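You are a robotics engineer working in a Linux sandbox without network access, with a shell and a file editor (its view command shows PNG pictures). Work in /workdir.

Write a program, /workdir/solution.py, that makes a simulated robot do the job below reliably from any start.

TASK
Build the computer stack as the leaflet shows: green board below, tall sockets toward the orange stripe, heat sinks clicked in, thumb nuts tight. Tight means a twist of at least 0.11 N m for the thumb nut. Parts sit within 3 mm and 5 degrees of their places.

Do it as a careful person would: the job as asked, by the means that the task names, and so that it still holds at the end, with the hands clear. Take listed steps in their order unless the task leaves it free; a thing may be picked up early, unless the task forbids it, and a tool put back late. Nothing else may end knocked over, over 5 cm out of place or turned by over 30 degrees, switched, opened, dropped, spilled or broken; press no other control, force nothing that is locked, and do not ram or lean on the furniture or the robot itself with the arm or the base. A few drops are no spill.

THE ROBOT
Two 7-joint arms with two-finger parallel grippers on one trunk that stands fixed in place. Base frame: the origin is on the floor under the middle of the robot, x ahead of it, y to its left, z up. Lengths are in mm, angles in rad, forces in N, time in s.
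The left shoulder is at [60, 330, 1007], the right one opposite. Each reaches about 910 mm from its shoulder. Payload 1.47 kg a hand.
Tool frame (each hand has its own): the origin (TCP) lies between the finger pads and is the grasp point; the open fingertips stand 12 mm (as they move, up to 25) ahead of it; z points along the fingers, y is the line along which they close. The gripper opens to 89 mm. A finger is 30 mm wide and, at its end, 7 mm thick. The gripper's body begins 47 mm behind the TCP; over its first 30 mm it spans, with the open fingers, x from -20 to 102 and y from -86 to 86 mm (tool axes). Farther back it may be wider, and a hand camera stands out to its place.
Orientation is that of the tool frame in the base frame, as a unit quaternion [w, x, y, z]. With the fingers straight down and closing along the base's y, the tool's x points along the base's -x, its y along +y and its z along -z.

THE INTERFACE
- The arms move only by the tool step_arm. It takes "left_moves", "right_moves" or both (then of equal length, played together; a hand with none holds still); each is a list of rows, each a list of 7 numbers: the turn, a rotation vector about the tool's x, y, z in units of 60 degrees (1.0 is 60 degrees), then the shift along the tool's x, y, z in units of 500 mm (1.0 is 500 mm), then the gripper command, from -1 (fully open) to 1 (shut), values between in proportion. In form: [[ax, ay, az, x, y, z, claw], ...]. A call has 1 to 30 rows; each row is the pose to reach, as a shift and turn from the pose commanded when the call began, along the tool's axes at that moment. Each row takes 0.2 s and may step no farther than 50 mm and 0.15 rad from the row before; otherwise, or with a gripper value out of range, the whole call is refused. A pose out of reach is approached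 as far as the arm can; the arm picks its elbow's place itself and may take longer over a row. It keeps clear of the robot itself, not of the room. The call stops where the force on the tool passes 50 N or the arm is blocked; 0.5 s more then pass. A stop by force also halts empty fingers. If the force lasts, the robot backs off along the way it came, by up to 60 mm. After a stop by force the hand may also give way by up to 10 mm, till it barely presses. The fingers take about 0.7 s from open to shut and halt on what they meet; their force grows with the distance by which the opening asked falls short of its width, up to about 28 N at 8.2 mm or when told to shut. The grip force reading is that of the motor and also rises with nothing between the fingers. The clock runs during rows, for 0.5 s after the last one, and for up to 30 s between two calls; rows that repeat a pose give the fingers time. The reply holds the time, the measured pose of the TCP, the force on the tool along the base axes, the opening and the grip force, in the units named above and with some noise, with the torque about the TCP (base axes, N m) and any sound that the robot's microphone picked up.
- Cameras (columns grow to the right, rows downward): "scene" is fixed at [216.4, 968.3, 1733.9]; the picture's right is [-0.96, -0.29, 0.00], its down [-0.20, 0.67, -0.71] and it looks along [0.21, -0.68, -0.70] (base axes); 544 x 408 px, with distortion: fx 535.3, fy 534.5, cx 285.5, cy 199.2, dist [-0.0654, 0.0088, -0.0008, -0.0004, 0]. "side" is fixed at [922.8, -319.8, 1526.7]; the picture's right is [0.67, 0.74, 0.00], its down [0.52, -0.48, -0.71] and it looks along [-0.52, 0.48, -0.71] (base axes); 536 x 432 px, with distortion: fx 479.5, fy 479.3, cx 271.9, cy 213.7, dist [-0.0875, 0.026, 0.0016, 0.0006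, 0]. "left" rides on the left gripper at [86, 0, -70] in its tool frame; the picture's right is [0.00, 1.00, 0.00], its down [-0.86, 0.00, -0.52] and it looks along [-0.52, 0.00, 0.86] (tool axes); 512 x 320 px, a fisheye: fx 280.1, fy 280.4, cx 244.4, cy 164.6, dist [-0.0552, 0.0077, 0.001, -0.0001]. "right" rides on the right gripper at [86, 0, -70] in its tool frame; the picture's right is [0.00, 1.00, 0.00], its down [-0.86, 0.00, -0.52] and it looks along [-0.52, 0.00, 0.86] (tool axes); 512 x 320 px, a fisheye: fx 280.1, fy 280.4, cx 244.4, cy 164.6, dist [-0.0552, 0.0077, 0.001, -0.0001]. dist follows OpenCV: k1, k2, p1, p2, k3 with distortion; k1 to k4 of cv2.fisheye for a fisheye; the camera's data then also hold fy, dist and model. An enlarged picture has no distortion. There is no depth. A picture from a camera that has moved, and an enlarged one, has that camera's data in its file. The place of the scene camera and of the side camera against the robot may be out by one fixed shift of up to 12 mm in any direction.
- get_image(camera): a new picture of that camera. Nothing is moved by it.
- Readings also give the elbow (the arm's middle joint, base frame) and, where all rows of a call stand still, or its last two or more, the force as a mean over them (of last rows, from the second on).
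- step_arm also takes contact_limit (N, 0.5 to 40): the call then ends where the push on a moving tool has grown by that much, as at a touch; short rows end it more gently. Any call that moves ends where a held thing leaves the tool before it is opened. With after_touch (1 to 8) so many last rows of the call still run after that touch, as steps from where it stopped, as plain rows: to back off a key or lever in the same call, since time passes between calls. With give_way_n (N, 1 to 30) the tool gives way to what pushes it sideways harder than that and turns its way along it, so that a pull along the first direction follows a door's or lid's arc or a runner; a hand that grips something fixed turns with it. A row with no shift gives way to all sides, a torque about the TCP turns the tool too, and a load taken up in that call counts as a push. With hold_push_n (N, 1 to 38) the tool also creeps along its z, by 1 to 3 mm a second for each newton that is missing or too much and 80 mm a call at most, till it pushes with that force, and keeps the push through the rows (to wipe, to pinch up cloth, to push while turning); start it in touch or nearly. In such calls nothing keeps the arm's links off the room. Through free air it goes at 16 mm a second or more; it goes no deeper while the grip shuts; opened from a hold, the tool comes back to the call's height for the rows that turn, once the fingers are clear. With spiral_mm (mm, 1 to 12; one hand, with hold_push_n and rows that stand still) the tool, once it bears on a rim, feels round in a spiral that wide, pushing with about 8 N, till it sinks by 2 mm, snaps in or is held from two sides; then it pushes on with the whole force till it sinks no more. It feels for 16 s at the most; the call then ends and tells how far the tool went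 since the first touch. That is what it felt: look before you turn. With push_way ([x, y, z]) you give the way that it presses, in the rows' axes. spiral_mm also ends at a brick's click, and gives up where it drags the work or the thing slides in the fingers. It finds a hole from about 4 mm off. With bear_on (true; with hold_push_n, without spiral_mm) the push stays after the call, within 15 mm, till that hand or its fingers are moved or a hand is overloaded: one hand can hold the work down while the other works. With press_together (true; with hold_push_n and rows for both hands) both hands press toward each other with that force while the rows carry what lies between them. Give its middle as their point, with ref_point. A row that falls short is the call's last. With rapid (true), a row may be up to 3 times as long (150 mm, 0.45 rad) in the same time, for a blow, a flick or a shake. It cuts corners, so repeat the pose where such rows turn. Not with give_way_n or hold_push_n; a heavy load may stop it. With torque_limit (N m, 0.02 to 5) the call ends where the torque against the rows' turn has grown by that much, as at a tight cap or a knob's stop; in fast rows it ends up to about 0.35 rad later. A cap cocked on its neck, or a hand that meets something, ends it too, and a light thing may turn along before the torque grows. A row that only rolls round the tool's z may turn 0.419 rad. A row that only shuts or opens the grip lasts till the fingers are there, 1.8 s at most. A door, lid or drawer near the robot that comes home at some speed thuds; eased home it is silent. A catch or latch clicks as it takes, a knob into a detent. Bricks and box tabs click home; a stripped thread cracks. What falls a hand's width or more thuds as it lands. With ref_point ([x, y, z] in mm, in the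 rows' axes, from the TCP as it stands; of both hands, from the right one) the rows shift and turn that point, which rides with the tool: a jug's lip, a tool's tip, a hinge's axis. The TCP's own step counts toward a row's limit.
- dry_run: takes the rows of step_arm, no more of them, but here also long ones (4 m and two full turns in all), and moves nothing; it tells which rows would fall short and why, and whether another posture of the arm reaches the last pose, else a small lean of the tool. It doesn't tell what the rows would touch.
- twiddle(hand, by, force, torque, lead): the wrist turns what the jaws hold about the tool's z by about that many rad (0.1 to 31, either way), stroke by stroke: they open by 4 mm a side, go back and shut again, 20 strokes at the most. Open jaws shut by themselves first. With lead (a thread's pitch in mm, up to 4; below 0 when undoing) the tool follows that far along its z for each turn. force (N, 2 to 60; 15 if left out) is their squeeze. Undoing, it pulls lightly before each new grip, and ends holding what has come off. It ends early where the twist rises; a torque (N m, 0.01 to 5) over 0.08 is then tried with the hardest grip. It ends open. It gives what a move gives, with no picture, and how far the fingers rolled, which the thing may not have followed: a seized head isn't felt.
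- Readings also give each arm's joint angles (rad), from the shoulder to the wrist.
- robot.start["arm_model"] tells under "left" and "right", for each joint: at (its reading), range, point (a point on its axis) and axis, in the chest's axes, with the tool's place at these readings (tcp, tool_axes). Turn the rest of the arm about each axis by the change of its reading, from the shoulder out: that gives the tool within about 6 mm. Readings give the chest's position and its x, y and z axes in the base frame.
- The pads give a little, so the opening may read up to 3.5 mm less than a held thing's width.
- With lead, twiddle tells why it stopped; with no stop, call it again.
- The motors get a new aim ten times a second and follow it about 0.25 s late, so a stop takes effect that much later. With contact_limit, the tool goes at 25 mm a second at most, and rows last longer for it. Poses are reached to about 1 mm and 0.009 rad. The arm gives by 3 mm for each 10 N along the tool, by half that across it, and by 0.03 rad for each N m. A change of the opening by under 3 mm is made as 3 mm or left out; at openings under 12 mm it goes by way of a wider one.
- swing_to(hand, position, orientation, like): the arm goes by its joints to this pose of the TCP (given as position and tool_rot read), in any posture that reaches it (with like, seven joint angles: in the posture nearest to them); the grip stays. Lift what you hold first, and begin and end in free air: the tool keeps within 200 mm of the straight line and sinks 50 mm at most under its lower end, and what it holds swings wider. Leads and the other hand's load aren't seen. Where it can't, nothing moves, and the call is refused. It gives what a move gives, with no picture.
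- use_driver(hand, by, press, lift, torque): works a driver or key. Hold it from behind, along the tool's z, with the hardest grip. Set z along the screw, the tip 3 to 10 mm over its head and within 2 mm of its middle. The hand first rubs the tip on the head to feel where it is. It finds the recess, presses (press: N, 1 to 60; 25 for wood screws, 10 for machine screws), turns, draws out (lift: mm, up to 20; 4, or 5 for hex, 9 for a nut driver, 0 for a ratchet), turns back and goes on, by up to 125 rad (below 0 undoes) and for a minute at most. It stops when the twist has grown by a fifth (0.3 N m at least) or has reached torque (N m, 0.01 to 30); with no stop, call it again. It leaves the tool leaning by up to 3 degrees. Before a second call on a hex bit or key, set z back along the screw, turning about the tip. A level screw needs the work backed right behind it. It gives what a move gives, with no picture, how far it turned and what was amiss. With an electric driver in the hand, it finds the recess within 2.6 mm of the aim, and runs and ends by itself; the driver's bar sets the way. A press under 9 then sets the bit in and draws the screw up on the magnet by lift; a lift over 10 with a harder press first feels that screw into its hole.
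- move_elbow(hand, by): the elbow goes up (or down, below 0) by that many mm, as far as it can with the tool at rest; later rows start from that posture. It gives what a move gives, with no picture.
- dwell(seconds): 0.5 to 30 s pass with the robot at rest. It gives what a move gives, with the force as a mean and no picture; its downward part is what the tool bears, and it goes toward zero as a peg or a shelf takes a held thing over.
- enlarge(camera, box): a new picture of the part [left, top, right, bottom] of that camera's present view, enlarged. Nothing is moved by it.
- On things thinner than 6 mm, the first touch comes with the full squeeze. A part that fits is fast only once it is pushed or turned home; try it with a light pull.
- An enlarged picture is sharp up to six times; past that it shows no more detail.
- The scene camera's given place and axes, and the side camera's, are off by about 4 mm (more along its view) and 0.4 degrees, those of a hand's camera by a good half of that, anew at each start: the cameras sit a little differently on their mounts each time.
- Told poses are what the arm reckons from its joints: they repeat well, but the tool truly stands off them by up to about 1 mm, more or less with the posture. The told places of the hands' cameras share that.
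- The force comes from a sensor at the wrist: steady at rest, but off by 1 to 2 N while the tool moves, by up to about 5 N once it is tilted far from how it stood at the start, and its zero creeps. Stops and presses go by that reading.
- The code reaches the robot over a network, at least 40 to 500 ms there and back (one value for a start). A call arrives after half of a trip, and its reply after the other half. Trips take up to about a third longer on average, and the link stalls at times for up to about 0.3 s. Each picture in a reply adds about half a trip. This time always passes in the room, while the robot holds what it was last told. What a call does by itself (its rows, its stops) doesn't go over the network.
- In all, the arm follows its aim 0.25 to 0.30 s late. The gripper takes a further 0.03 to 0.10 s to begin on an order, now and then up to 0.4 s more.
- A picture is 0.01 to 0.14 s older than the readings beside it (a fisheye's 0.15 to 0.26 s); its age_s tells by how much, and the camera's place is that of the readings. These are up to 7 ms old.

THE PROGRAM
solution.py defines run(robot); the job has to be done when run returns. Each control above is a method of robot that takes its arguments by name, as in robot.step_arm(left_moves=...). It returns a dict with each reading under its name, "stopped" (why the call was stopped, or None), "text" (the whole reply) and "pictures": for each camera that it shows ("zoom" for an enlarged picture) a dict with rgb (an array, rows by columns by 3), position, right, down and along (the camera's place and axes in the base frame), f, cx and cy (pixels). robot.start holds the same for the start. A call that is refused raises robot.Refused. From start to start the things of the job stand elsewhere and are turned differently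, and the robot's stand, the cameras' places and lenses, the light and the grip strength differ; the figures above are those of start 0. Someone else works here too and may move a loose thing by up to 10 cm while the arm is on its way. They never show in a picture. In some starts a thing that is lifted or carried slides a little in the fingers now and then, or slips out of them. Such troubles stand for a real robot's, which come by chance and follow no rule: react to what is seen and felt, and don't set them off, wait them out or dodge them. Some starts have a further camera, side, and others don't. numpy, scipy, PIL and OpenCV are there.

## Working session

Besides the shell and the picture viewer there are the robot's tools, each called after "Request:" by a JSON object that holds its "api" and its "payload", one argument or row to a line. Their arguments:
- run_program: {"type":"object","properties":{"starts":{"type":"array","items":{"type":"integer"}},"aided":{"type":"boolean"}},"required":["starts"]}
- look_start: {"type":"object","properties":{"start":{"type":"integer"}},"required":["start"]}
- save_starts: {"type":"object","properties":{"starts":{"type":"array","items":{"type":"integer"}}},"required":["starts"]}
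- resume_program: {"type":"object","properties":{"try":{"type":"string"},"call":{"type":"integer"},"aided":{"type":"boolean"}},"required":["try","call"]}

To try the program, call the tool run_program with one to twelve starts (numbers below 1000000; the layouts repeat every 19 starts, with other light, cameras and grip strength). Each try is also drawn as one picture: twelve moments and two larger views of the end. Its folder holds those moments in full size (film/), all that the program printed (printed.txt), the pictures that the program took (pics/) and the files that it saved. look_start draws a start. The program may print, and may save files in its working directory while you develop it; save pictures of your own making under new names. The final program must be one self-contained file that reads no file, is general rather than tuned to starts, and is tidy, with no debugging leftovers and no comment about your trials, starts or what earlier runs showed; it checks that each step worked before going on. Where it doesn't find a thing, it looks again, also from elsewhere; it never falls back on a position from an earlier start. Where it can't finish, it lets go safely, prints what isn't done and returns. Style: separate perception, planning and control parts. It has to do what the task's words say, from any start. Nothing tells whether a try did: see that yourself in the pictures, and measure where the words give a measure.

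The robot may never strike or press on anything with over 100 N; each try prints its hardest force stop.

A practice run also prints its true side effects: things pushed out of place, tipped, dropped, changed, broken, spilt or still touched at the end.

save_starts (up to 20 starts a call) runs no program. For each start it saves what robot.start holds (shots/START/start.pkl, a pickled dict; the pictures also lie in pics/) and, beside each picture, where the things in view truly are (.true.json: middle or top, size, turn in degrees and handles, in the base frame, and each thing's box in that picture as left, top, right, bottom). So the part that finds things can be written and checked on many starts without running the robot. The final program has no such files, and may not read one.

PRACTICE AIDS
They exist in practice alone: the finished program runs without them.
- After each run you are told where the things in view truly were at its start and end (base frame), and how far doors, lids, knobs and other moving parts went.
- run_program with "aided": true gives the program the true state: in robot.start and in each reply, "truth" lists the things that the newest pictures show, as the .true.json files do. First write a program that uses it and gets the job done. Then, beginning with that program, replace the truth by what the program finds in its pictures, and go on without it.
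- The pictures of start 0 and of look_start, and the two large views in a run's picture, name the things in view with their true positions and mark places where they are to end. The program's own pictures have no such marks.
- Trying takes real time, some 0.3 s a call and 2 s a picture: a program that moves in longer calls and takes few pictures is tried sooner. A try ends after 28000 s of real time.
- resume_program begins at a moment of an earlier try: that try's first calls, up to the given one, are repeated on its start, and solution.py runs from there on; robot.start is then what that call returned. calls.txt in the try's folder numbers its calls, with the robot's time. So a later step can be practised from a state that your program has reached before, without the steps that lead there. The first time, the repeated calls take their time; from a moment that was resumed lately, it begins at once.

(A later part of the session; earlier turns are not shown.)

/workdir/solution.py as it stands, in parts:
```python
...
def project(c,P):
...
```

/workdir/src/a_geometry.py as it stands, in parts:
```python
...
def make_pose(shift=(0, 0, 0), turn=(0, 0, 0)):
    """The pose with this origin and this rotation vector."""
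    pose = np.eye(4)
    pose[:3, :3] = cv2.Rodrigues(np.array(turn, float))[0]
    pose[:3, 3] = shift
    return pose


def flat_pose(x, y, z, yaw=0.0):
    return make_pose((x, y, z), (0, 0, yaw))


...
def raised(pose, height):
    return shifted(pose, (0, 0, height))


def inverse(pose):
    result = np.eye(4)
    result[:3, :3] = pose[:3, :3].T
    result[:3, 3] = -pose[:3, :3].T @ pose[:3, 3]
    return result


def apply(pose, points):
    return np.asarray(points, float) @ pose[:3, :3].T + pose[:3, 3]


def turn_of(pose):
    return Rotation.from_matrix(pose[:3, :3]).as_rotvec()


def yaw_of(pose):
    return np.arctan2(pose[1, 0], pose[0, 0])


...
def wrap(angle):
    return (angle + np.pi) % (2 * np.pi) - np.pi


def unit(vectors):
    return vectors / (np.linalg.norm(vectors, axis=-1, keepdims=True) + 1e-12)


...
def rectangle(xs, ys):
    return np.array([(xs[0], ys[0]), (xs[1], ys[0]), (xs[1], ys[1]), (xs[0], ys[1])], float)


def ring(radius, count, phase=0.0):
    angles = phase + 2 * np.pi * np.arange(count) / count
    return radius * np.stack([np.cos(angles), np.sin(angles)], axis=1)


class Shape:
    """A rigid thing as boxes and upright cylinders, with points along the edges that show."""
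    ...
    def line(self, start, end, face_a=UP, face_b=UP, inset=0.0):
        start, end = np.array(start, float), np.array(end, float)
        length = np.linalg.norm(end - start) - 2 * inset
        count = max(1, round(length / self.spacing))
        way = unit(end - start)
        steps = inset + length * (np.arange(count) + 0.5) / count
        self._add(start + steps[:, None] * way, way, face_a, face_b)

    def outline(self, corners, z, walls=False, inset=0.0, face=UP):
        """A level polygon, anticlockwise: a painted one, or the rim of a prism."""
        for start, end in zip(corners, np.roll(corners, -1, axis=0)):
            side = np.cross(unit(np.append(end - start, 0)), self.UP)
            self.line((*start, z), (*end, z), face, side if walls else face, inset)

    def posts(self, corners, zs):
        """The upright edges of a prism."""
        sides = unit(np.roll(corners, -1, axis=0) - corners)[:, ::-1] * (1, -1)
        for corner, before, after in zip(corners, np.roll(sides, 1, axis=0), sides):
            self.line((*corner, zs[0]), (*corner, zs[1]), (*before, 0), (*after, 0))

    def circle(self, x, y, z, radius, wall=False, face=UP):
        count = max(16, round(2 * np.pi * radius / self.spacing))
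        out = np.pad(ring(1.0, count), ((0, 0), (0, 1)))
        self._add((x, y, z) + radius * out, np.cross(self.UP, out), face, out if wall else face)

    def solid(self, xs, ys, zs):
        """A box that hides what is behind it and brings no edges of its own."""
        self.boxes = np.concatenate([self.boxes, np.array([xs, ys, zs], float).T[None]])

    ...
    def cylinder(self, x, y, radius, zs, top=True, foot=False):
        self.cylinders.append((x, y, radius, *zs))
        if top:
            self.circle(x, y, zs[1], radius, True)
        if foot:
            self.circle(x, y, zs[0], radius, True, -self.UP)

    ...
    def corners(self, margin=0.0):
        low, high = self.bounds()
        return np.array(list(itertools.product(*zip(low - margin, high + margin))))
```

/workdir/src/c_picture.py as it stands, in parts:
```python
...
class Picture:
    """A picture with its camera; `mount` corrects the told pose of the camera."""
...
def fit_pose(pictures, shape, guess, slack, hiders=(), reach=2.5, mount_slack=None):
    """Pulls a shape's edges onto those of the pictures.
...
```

View /tmp/m.png

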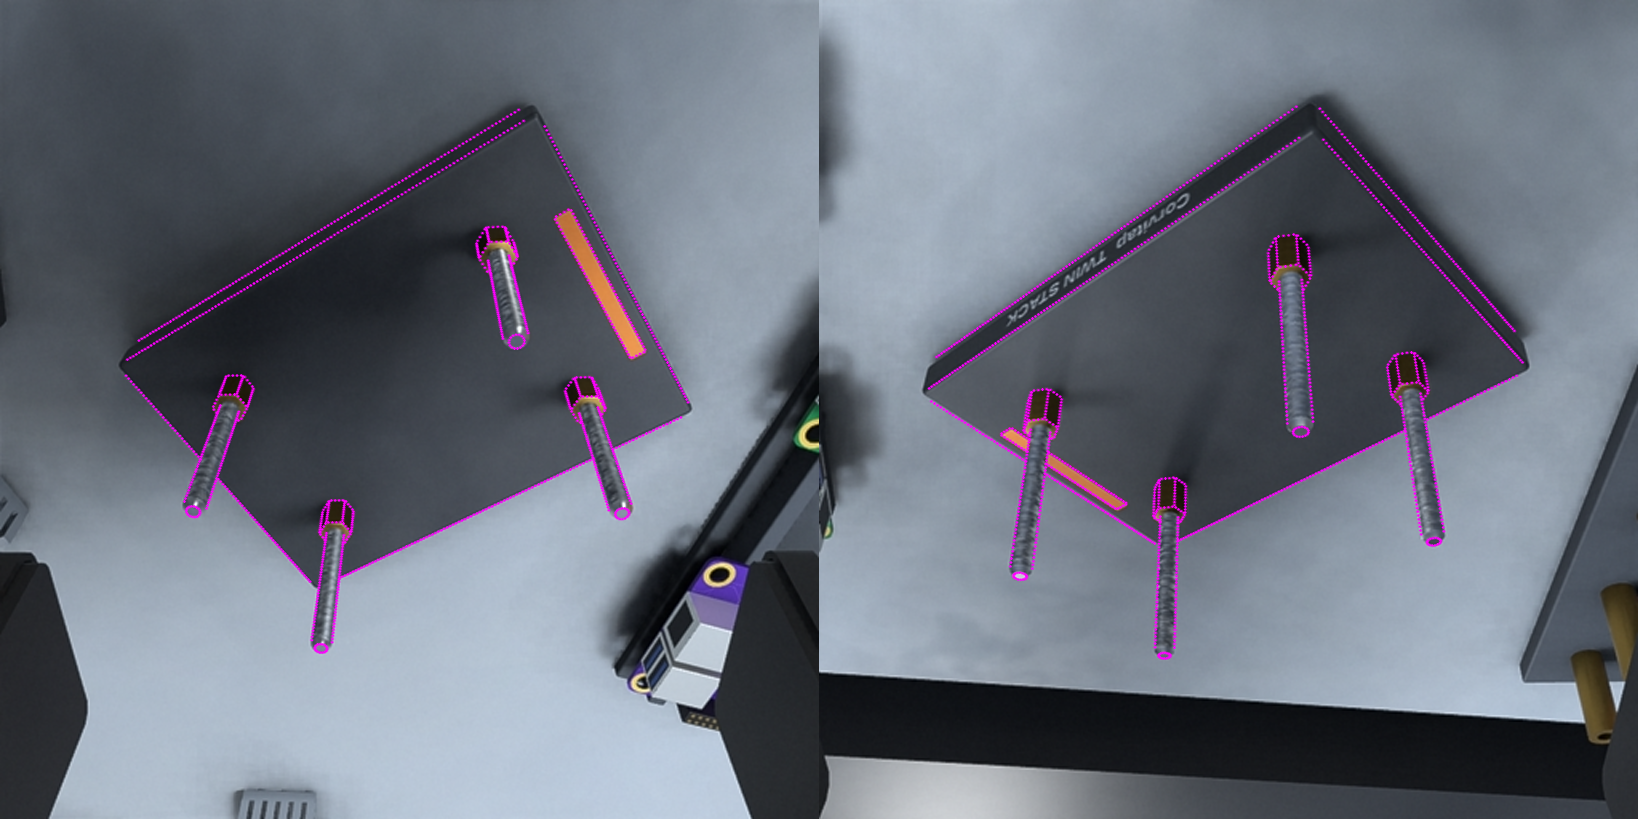

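View /tmp/m2.png

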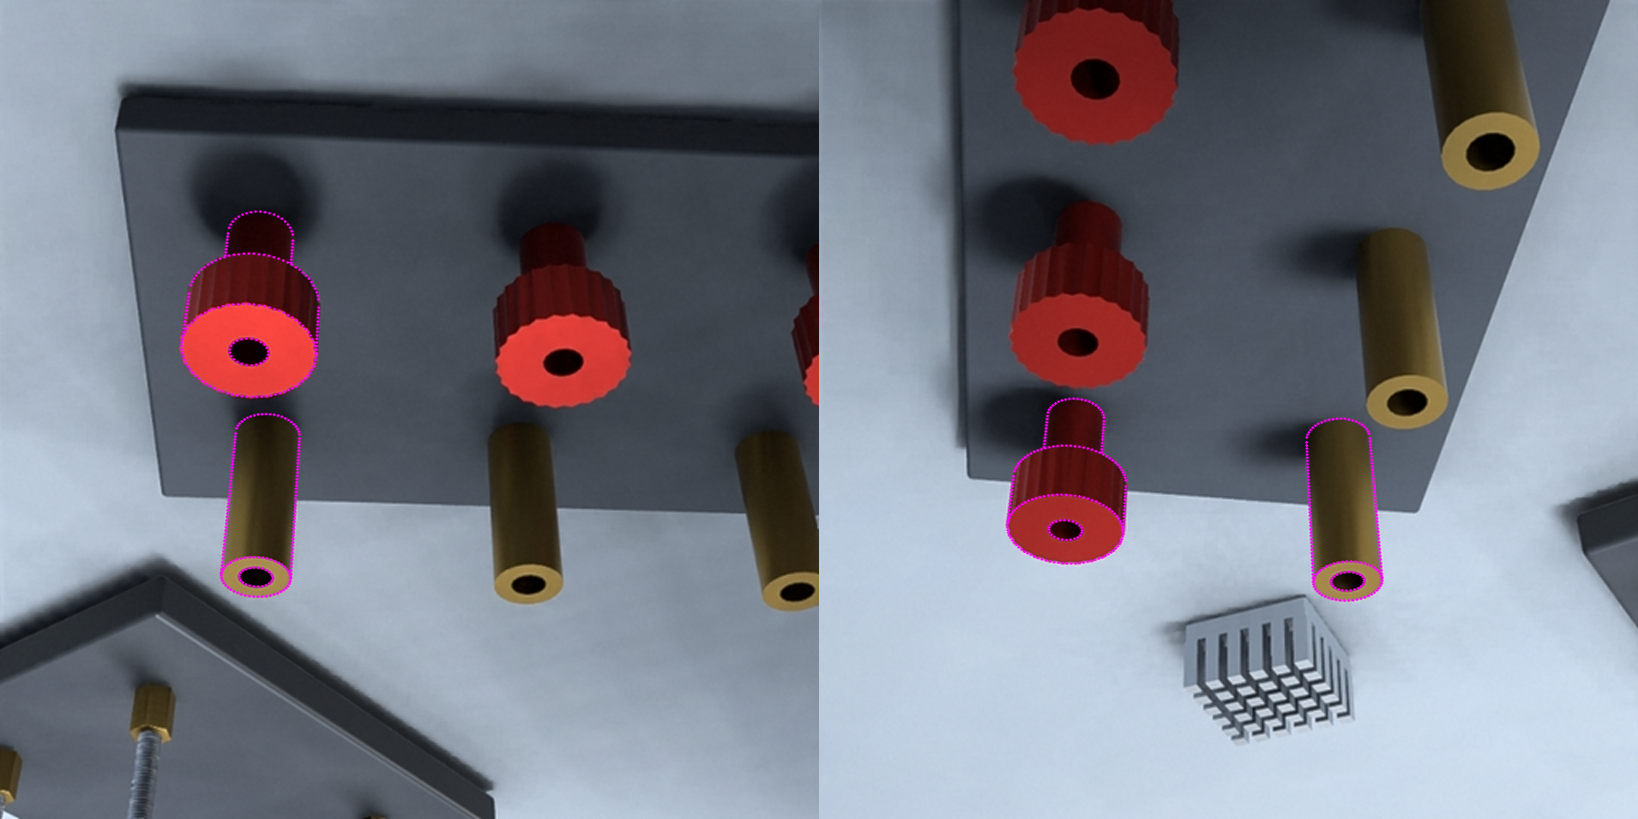

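```bash
cd /workdir; cat > src/b_parts.py <<'EOF'
# ======================================================================================
# The parts of the kit. Each has its origin under its middle; +x is the sockets' end of a
# board and the stripe's end of the base.
# ======================================================================================

STUDS = [(39.0, 24.0), (-39.0, 24.0), (-39.0, -24.0), (39.0, -24.0)]
PLATE_TOP, STANDOFF_TOP, STUD_TOP = 12.0, 22.0, 64.8
BOARD_TOP, DIE_TOP, FRAME_TOP, SOCKET_TOP = 1.6, 3.3, 7.0, 15.8
SINK_WIDTH, SINK_HEIGHT = 28.0, 16.0
SLEEVE_WIDTH, SLEEVE_HEIGHT = 11.0, 30.0
NUT_WIDTH, NUT_HEIGHT, NUT_NECK = 19.0, 24.0, 14.0
REST_TOP, HOLDER_TOP = 17.0, 8.0
PEG_ROWS = {"sleeve": 23.0, "nut": -23.0}
PEG_COLUMNS = (-66.0, -22.0, 22.0, 66.0)


def base_shape():
    shape = Shape(1.5)
    shape.box((-61.7, 61.7), (-45.7, 45.7), (0, PLATE_TOP - 0.2), inset=3)
    shape.outline(rectangle((54, 58), (-22, 22)), PLATE_TOP)
    for x, y in STUDS:
        standoff = ring(4.5, 6, np.pi / 2) + (x, y)
        shape.outline(standoff, STANDOFF_TOP, walls=True)
        shape.outline(standoff, PLATE_TOP, walls=True, face=-Shape.UP)
        shape.posts(standoff, (PLATE_TOP, STANDOFF_TOP))
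        shape.solid((x - 3.4, x + 3.4), (y - 2.6, y + 2.6), (PLATE_TOP, STANDOFF_TOP))
        shape.cylinder(x, y, 2.45, (STANDOFF_TOP, STUD_TOP - 1.2), top=False)
        shape.circle(x, y, STUD_TOP, 1.45)
    return shape


def board_shape():
    shape = Shape(1.5)
    shape.box((-44, 44), (-29, 29), (0, BOARD_TOP), inset=3, foot=True)
    for x, y in STUDS:
        shape.circle(x, y, BOARD_TOP, 3.0)
        shape.circle(x, y, BOARD_TOP, 4.6)
    outer, inner = (-16.5, 16.5), (-14.25, 14.25)
    shape.outline(rectangle(outer, outer), FRAME_TOP, walls=True, inset=1)
    shape.outline(rectangle(inner, inner), FRAME_TOP, inset=1)
    for wall in ((outer[0], inner[0]), (inner[1], outer[1])):
        shape.solid(wall, outer, (BOARD_TOP, FRAME_TOP))
        shape.solid(outer, wall, (BOARD_TOP, FRAME_TOP))
    shape.box((-9, 9), (-9, 9), (BOARD_TOP, DIE_TOP))
    shape.box((-36, -23), (-7, 7), (BOARD_TOP, 2.8))
    shape.box((-26, 26), (23.5, 28.2), (BOARD_TOP, 9.7))
    for xs in ((-17.4, -2.6), (2.6, 17.4)):
        shape.box(xs, (-29, -20), (BOARD_TOP, 7.4), posts=True)
    shape.box((25, 44.9), (-15.5, 0.5), (BOARD_TOP, 14.8), posts=True)
    shape.box((28, 44.9), (2, 15.5), (BOARD_TOP, SOCKET_TOP), posts=True)
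    return shape


def sink_shape():
    shape = Shape(3.0)
    sides, fin, web = (-SINK_WIDTH / 2, SINK_WIDTH / 2), 3.0, 4.0
    shape.solid(sides, sides, (0, web))
    shape.outline(rectangle(sides, sides), 0.3, walls=True, face=-Shape.UP)
    shape.posts(rectangle(sides, sides), (0, SINK_HEIGHT))
    starts = np.linspace(sides[0], sides[1] - fin, 6)
    for x, y in itertools.product(starts, starts):
        shape.box((x, x + fin), (y, y + fin), (web, SINK_HEIGHT))
    return shape


def sleeve_shape():
    shape = Shape(0.8)
    shape.cylinder(0, 0, SLEEVE_WIDTH / 2, (0, SLEEVE_HEIGHT), foot=True)
    shape.circle(0, 0, SLEEVE_HEIGHT, 2.7)
    return shape


def nut_shape():
    shape = Shape(0.8)
    shape.cylinder(0, 0, 4.9, (0, NUT_NECK), top=False, foot=True)
    shape.cylinder(0, 0, NUT_WIDTH / 2 - 0.2, (NUT_NECK, NUT_HEIGHT), foot=True)
    shape.circle(0, 0, NUT_HEIGHT, 2.7)
    return shape


def holder_shape():
    shape = Shape(3.0)
    shape.box((-41.8, 41.8), (-85.8, 85.8), (0, HOLDER_TOP), inset=2)
    return shape


BASE, BOARD, SINK, SLEEVE, NUT, HOLDER = (
    base_shape(), board_shape(), sink_shape(), sleeve_shape(), nut_shape(), holder_shape())

FULL_OPENING = 88.8


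def fingertip(opening):
    """How far the fingertips stand ahead of the TCP."""
    return float(np.interp(opening, (12.7, 26.7, 44.0, 58.1, 75.9, 88.8),
                           (24.8, 24.5, 23.2, 21.0, 16.5, 11.6)))


def hand_shape(opening):
    """The gripper with its camera, in the tool frame."""
    shape, half, tip = Shape(4.0), opening / 2, fingertip(opening)
    for side in (-1, 1):
        for width, inner, outer, zs in ((15, 0, 7, (tip - 10, tip)),
                                        (15, 0, 13, (tip - 40, tip - 10)),
                                        (15, 0, 20, (tip - 52, tip - 40)),
                                        (8, 0, 46, (tip - 85, tip - 52))):
            shape.box((-width, width), sorted((side * (half + inner), side * (half + outer))), zs,
                      foot=True, posts=True)
    for xs, ys, zs in (((-30, 30), (-53, 53), (-150, -47)),
                       ((-58, -30), (-20, 20), (-118, -72)),
                       ((68, 104), (-16, 16), (-92, -54)),
                       ((-55, 55), (-55, 55), (-290, -150))):
        shape.box(xs, ys, zs, foot=True, posts=True)
    return shape


EOF
cat > src/f_control.py <<'EOF'
# ======================================================================================
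# Control: one arm with its gripper and camera
# ======================================================================================

class Trouble(Exception):
    """A step did not work."""


class Arm:
    def __init__(self, robot, side):
        self.robot, self.side = robot, side
        self.claw = -1.0
        self.read(robot.start)
        self.model = ArmModel(robot.start, side)
        self.lens = Picture(robot.start["pictures"][side])
        self.camera = inverse(self.tool) @ self.lens.told
        self.mount = np.eye(4)
        self.calibrated = False

    def read(self, reply):
        w, x, y, z = reply[f"{self.side}_tool_rot"]
        self.tool = make_pose(reply[f"{self.side}_position"],
                              Rotation.from_quat([x, y, z, w]).as_rotvec())
        self.opening = reply[f"{self.side}_width"]
        self.force = np.array(reply[f"{self.side}_ft_force"])
        self.torque = np.array(reply[f"{self.side}_torque"])
        self.joints = np.array(reply[f"{self.side}_joint angles"])
        self.reply = reply
        return reply

    def call(self, control, **arguments):
        return self.read(getattr(self.robot, control)(**arguments))

    def play(self, poses, **options):
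        """Runs through poses given in the base frame; tells why it stopped, if it did."""
        steps = [inverse(self.tool) @ pose for pose in poses]
        rows = [[*(turn_of(step) / (np.pi / 3)), *(step[:3, 3] / 500), self.claw] for step in steps]
        moves = {f"{self.side}_moves": np.array(rows).tolist()}
        stop = self.call("step_arm", **moves, **options)["stopped"]
        LOG(self, 'play', len(rows), options, stop)
        return stop

    def move(self, target, stride=35.0, **options):
        """Goes in a straight line, turning the way that the wrist allows."""
        poses = self.model.path(self.tool, self.joints, target, stride)
        for first in range(0, len(poses), 18):
            chunk = poses[first:first + 18]
            if first + 18 >= len(poses) and not options:
                chunk = chunk + [target]
            stop = self.play(chunk, **options)
            if stop:
                return stop
        return None

    def settle(self, target, points=((0, 0, 0),), tolerance=0.4, tries=5):
        """Corrects the pose until these points of the tool are in place, seen from above."""
        for _ in range(tries):
            error = apply(self.tool, points) - apply(target, points)
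            if np.linalg.norm(error[:, :2], axis=1).max() < tolerance and abs(error[0, 2]) < 1:
                return
            self.move(target)

    def open_to(self, opening):
        self.claw = float(np.clip(1 - 2 * opening / FULL_OPENING, -1, 1))
        self.play([self.tool] * 2)

    def shut(self):
        self.claw = 1.0
        self.play([self.tool] * 3)

    def hand(self):
        return hand_shape(self.opening), self.tool

    def look(self):
        return Picture(self.robot.get_image(camera=self.side)["pictures"][self.side], self.mount)

    def look_at(self, points):
        """An enlarged picture that holds these points, as far as they are in view."""
        pixels = self.lens.project(points, self.tool @ self.camera @ self.mount)
        return enlarged(self.robot, self.side, self.lens, pixels, self.mount)


def enlarged(robot, camera, lens, pixels, mount=np.eye(4)):
    size = np.array([lens.width, lens.height])
    low = np.clip(np.floor(pixels.min(axis=0)), 0, size - 40)
    high = np.clip(np.ceil(pixels.max(axis=0)), low + 40, size)
    reply = robot.enlarge(camera=camera, box=[int(v) for v in (*low, *high)])
    return Picture(reply["pictures"]["zoom"], mount)


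EOF
cat > src/e_planning.py <<'EOF'
# ======================================================================================
# Planning
# ======================================================================================

def tool_down(x, y, z, heading, lean=0.0):
    """The tool with its fingers down and its camera toward `heading`.

    A positive lean lifts the camera's side of the hand.
    """
    return flat_pose(x, y, z, heading) @ make_pose(turn=(0, -lean, 0)) @ make_pose(turn=(np.pi, 0, 0))


class ArmModel:
    """What an arm can reach and how far its wrist can turn."""

    def __init__(self, start, side):
        model = start["arm_model"][side]
        axes = np.array(start["chest axes"], float)
        points = np.array(model["point"]) @ axes + start["chest position"]
        tcp = np.array(model["tcp"]) @ axes + start["chest position"]
        forward = np.array(model["tool_axes"][2]) @ axes
        self.shoulder = points[1]
        self.length = np.linalg.norm(np.diff(points[[1, 3, 5]], axis=0), axis=1).sum()
        self.hand_length = (tcp - points[5]) @ forward
        self.hand_offset = np.linalg.norm(np.cross(tcp - points[5], forward))
        self.roll_sign = np.sign(np.array(model["axis"][6]) @ axes @ forward)
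        self.roll_limit = model["range"][6][1]

    def spare_reach(self, tool):
        """How much farther the arm could stretch at this pose."""
        wrist = tool[:3, 3] - self.hand_length * tool[:3, 2] - self.shoulder
        along = wrist @ tool[:3, 2]
        across = np.linalg.norm(wrist - along * tool[:3, 2]) - self.hand_offset
        return self.length - np.hypot(along, across)

    def roll(self, tool):
        """The last joint's angle at this pose, with the elbow straight above the arm's line."""
        wrist = tool[:3, 3] - self.hand_length * tool[:3, 2] - self.shoulder
        forearm = unit(wrist * (1, 1, 0)) * 0.9 - (0, 0, 0.3)
        local = forearm @ tool[:3, :3]
        return -self.roll_sign * np.arctan2(local[1], local[0])

    def path(self, tool, joints, target, stride):
        """Poses along the straight line; the roll goes round the way that is not barred."""
        step = inverse(tool) @ target
        axis = np.cross((0, 0, 1), step[:3, 2])
        swing = unit(axis) * np.arctan2(np.linalg.norm(axis), step[2, 2])
        twist = yaw_of(make_pose(turn=-swing) @ step)
        if abs(twist) > 0.3:
            end = self.roll(target) + wrap(joints[6] - self.roll(tool)) * 0.5
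            wanted = self.roll_sign * (end - joints[6])
            twist += 2 * np.pi * np.round((wanted - twist) / (2 * np.pi))
        count = int(max(np.linalg.norm(step[:3, 3]) / stride,
                        np.hypot(np.linalg.norm(swing), twist) / 0.14)) + 1
        return [tool @ make_pose(step[:3, 3] * share, swing * share)
                @ make_pose(turn=(0, 0, twist * share))
                for share in np.arange(1, count + 1) / count]


EOF
cat > dev/log.py <<'EOF'
np.set_printoptions(precision=2,suppress=True,linewidth=200)
def pp(pose): return '%s %s'%(pose[:3,3],np.degrees(Rotation.from_matrix(pose[:3,:3]).as_euler('xyz')))
VERBOSE=True
def LOG(arm,what,n,opt,stop):
    if VERBOSE and (opt or stop):
        r=arm.reply
        extra={k:v for k,v in r.items() if not k.startswith(('left_','right_','chest','left joints','right joints')) and k not in('text','truth','pictures','stopped','t')}
        print('    ',r['t'],arm.side,what,n,opt,'z',arm.tool[:3,3],'F',arm.force,'T',arm.torque,'w',arm.opening,(stop or '')[:110],extra)
EOF
cat > dev/e5.py <<'EOF'
def run(robot):
    L,R=Arm(robot,'left'),Arm(robot,'right')
    base=flat_pose(432,106,740,np.radians(138))
    R.move(tool_down(350,-400,1050,np.pi/2))
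    def calibrate(arm):
        pics=[]
        az=np.arctan2(*(base[:2,3]-arm.model.shoulder[:2])[::-1])
        for h,z,off,lean in ((2.2,860,10,0),(0,860,10,0),(-2.2,860,10,0),(-1.1,930,-60,-0.1),(1.1,860,-10,0.4)):
            h+=az
            t=tool_down(432-off*np.cos(h),106-off*np.sin(h),z,h,lean)
            arm.move(t); print('roll',arm.joints[6],arm.model.roll(t),gap(arm.tool,t))
            pics.append(arm.look_at(apply(base,BASE.corners(5))))
        f=fit_pose(pics,BASE,base,[3,3,2,.003,.003,.03],reach=4,mount_slack=[3,3,3,.006,.006,.006])
        print(pp(f.pose),f.score,pp(f.mount)); arm.mount=f.mount
    calibrate(L)
    FL=[2,2,1,.004,.004,.03]
    def find(arm,shape,pose,hiders=(),slack=FL,name=''):
        p=arm.look_at(apply(pose,shape.corners(5)))
        f=fit_pose([p],shape,pose,slack,[arm.hand(),*hiders],reach=2); print('find',name,pp(f.pose),round(f.score,2)); return f.pose
    def level(p): return flat_pose(*p[:3,3],yaw_of(p))
    def up(arm,z=880): t=arm.tool.copy(); t[2,3]=max(z,t[2,3]); arm.move(t)
    def over(arm,t,z=880): up(arm,z); u=t.copy(); u[2,3]=z; arm.move(u); arm.move(t)
    def pick(arm,shape,pose,G,w,rnd=False):
        arm.open_to(w+12); over(arm,raised(pose@G,40))
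        sl=[2,2,1,.002,.002,1e-4] if rnd else FL
        pose=level(find(arm,shape,pose,slack=sl))
        arm.move(pose@G,stride=10,contact_limit=5); arm.settle(pose@G)
        pose=find(arm,shape,pose,slack=sl)
        f0=arm.force; arm.shut(); print('shut',arm.opening,arm.reply[arm.side+'_grasp_force'],arm.force-f0)
        held=inverse(arm.tool)@pose; print('held',pp(held))
        arm.move(raised(arm.tool,40),stride=8); print('lifted',arm.force)
        held=find(arm,shape,arm.tool@held,slack=[1,1,1,.02,.02,1e-4 if rnd else .02]); held=inverse(arm.tool)@held; print('held',pp(held))
        return held
    def place(arm,shape,held,seat_in_base,entry,placed,pts,rnd=False):
        nonlocal base
        over(arm,raised(base@seat_in_base,entry+25)@inverse(held))
        held=inverse(arm.tool)@find(arm,shape,arm.tool@held,slack=[1,1,1,.02,.02,1e-4 if rnd else .02]); print('held',pp(held))
        base=level(find(arm,BASE,base,[(shape,arm.tool@held)]+[(s,base@p) for s,p in placed],name='base'))
        seat=base@seat_in_base
        t=raised(seat,entry+2)@inverse(held); arm.move(t,stride=10); arm.settle(t,apply(held,pts))
        print('at entry',pp(inverse(seat)@arm.tool@held))
        arm.move(raised(seat,-2)@inverse(held),stride=2,contact_limit=6)
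        print('down',pp(inverse(seat)@arm.tool@held))
        return seat
    def grasp(z,heading,w): return tool_down(0,0,z+fingertip(w),heading)
    placed=[]
    def board(pose,z):
        G=grasp(-3,np.pi,58)
        held=pick(L,BOARD,pose,G,58)
        s=flat_pose(0,0,z)
        seat=place(L,BOARD,held,s,STUD_TOP-z,placed,[(*p,0) for p in STUDS])
        L.open_to(70); L.move(raised(L.tool,60),stride=15)
        b=find(L,BOARD,seat); print('board in base',pp(inverse(base)@b)); placed.append((BOARD,s)); return b
    def sink(pose,z,head):
        G=grasp(8,head,28)
        held=pick(L,SINK,pose,G,28)
        s=flat_pose(0,0,z+DIE_TOP,np.pi-head)
        seat=place(L,SINK,held,s,FRAME_TOP-DIE_TOP,placed,[(14,14,0),(-14,-14,0)])
        for F in (10,18,26):
            L.play([L.tool]*8,hold_push_n=F); print('push',pp(inverse(seat)@L.tool@held))
        L.move(raised(L.tool,7)); print(L.force)
        L.open_to(38); L.move(raised(L.tool,60),stride=15)
        b=find(L,SINK,seat,slack=[1,1,3,.03,.03,.03]); print('sink in base',pp(inverse(base)@b)); placed.append((SINK,s))
    board(flat_pose(387,251,757,np.radians(-92)),STANDOFF_TOP)
    sink(flat_pose(512,-11,740,np.radians(131)),STANDOFF_TOP,-np.pi/2)
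    for xy,st in zip(((434,-23),(390,-31),(347,-38),(304,-46)),STUDS):
        G=grasp(19,np.radians(10),11)
        held=pick(L,SLEEVE,flat_pose(*xy,748),G,11,True)
        s=flat_pose(*st,STANDOFF_TOP+BOARD_TOP,np.radians(-138))
        seat=place(L,SLEEVE,held,s,STUD_TOP-s[2,3],placed,[(0,0,0)],True)
        L.open_to(21); L.move(raised(L.tool,50),stride=15); placed.append((SLEEVE,s))
    Z=STANDOFF_TOP+BOARD_TOP+SLEEVE_HEIGHT
    board(flat_pose(487,248,757,np.radians(-92)),Z)
    sink(flat_pose(638,115,740,np.radians(-76)),Z,np.pi)
    for xy,st in zip(((442,-69),(398,-76)),STUDS):
        G=grasp(17,np.radians(10),19)
        held=pick(L,NUT,flat_pose(*xy,748),G,19,True)
        s=flat_pose(*st,Z+BOARD_TOP,np.radians(-138))
        seat=place(L,NUT,held,s,STUD_TOP-s[2,3],placed,[(0,0,0)],True)
        o=L.call('twiddle',hand='left',by=6.28,lead=0.8,torque=0.15); print(o['text'])
        print('nut',pp(inverse(seat)@L.tool@held))
        find(L,NUT,raised(seat,5),slack=[.5,.5,5,.01,.01,1e-4])
        for k in range(3):
            o=L.call('twiddle',hand='left',by=31,lead=0.8,torque=0.15); LOG(L,'twiddle',0,1,o['stopped'])
            print('nut',pp(inverse(seat)@L.tool@held),L.joints[6])
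            find(L,NUT,L.tool@held,slack=[1,1,3,.01,.01,1e-4])
            if o['stopped']: break
        L.open_to(29); L.move(raised(L.tool,50),stride=15); placed.append((NUT,s))
        find(L,BASE,base,[(s,base@p) for s,p in placed],name='base')
EOF
cat src/*.py dev/log.py dev/e5.py > solution.py
```

```text
(no output)
```

Request:
{"api": "run_program", "payload": {
  "starts": [0],
  "aided": true
}}

```text
start 0: the program ran to its end; ended at 557 s after 275 calls; force stops 1, the hardest at 50 N; side effects: st base is still touched; st sink1 is still touched; picture: runs/007_start0/film.png
truly, at the start (base frame, mm): stack base middle [432.0, 106.0, 772.0], turned 138.0 degrees; green circuit board middle [387.0, 251.0, 765.0], turned -92.0 degrees; purple circuit board middle [487.0, 248.0, 765.0], turned -92.0 degrees; brass sleeve middle [304.0, -46.0, 763.0], turned -80.0 degrees; brass sleeve middle [347.0, -38.0, 763.0], turned -80.0 degrees; brass sleeve middle [390.0, -31.0, 763.0], turned -80.0 degrees; brass sleeve middle [434.0, -23.0, 763.0], turned -80.0 degrees; heat sink middle [512.0, -11.0, 748.0], turned 131.0 degrees; heat sink middle [638.0, 115.0, 748.0], turned -76.0 degrees; thumb nut middle [311.0, -91.0, 760.0], turned 100.0 degrees; thumb nut middle [355.0, -84.0, 760.0], turned 100.0 degrees; thumb nut middle [398.0, -76.0, 760.0], turned 100.0 degrees; thumb nut middle [442.0, -69.0, 760.0], turned 100.0 degrees; board rest middle [437.0, 250.0, 748.0], turned -92.0 degrees; peg holder middle [373.0, -57.0, 748.0], turned -80.0 degrees; stack leaflet middle [796.0, 158.0, 873.0], turned -97.0 degrees
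truly, at the end (base frame, mm): stack base middle [202.0, 240.0, 734.0], turned -10.0 degrees; green circuit board middle [204.0, 239.0, 733.0], turned -10.0 degrees; purple circuit board middle [174.0, 240.0, 744.0], turned -10.0 degrees; brass sleeve middle [206.0, 214.0, 772.0], turned 132.0 degrees; brass sleeve middle [184.0, 218.0, 697.0], turned 112.0 degrees; brass sleeve middle [185.0, 266.0, 699.0], turned 103.0 degrees; brass sleeve middle [207.0, 262.0, 774.0], turned 114.0 degrees; heat sink middle [200.0, 239.0, 734.0], turned -91.0 degrees; heat sink middle [170.0, 240.0, 744.0], turned -10.0 degrees; thumb nut middle [311.0, -91.0, 760.0], turned 100.0 degrees; thumb nut middle [355.0, -84.0, 760.0], turned 100.0 degrees; thumb nut middle [525.0, 144.0, 752.0], turned 70.0 degrees; thumb nut middle [179.0, 262.0, 783.0], turned -86.0 degrees; peg holder middle [373.0, -57.0, 748.0], turned -80.0 degrees; board rest middle [437.0, 250.0, 748.0], turned -92.0 degrees; stack leaflet middle [796.0, 158.0, 873.0], turned -97.0 degrees
-0.25    0.17 -133.52] 0.0
find base [432. 106. 740.] [  0.   0. 138.] 0.0
find  [398. -76. 748.] [0. 0. 0.] 0.0
     520.5 left play 5 {'contact_limit': 5} z [397.5 -75.6 789.8] F [-0.1 -0.7  0.2] T [0.12 0.02 0.01] w 32.1  {}
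find  [398. -76. 748.] [0. 0. 0.] 0.0
shut 18.9 28.7 [ 0.1  0.2 -0.1]
held [ 0.51 -0.6  41.  ] [-179.89   -0.01    9.98]
lifted [-0.1 -0.4  0.1]
find  [397.5 -76.1 788.3] [0. 0. 0.] 0.0
held [ 0.51 -0.6  41.  ] [-179.89   -0.01    9.98]
find  [445.2   62.18 829.8 ] [ 0.11  0.01 -0.23] 0.0
held [ 0.51 -0.6  41.  ] [-179.89   -0.01    9.98]
find base [432. 106. 740.] [  0.   0. 138.] 0.0
at entry [-0.33 -0.49 11.3 ] [ 0.11  0.01 -0.11]
     546.2 left play 7 {'contact_limit': 6} z [445.1  61.2 845.3] F [-0.2  0.   0.6] T [0.05 0.   0.01] w 18.9 stopped in row 5 (left hand): the force on the tool changed by as much as was asked; the commanded pose now li {'stopped in row 5 (left hand)': "the force on the tool changed by as much as was asked; the commanded pose now lies on the row's line, as far along as the tool got"}
down [ 0.68 -0.51  9.1 ] [-0.33 -0.15 -0.23]
t: 549.6
left_position: [444.6, 57.1, 847.7]
left_tool_rot: [0.009, 1.0, -0.005, 0.001]
left_ft_force: [-0.8, 0.0, -0.4]
left_torque: [0.07, -0.1, 0.01]
left_width: 0.0
left_grasp_force: 22.2
left_joint angles: [0.394, 0.169, 0.222, 2.213, -0.035, 0.752, 0.628]
left_elbow: [147.9, 281.1, 1287.2]
right_position: [349.9, -400.2, 1050.0]
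right_tool_rot: [0.003, 0.706, 0.708, 0.0]
right_ft_force: [-0.6, 0.6, 0.9]
right_torque: [-0.11, -0.11, 0.01]
right_width: 88.8
right_grasp_force: 0.0
right_joint angles: [0.672, -0.827, -0.611, 2.334, -0.44, 1.536, -1.328]
right_elbow: [-67.0, -470.0, 1237.0]
chest position: [0.3, 0.2, 1006.9]
chest axes: [[1.0, 0.0, -0.0002], [0.0, 1.0, -0.0001], [0.0002, 0.0001, 1.0]]
heard: thud, thud
stops so far: 1, the hardest at 50 N
stopped: the force on the tool passed its limit at 50 N (the readings are from after the stop); the commanded pose is now the measured one
fingers rolled: 0.175
strokes: 1
nut [ 0.27 -5.11 11.5 ] [ -0.88  -0.29 -10.55]
find  [444.92  62.07 800.2 ] [0. 0. 0.] 0.0
     552.4 left twiddle 0 1 z [444.2  57.1 848.2] F [-0.2 -0.5  0.1] T [ 0.09 -0.02  0.01] w 0.0 the jaws are shut, and hold nothing {'stops so far': '1, the hardest at 50 N', 'fingers rolled': 0.0, 'strokes': 0}
nut [-0.13 -5.11 12.  ] [ -0.88  -0.29 -10.55] 0.627
find  [444.79  56.96 807.2 ] [ -0.88  -0.29 -10.55] 0.0
find base [432. 106. 740.] [  0.   0. 138.] 0.0
```

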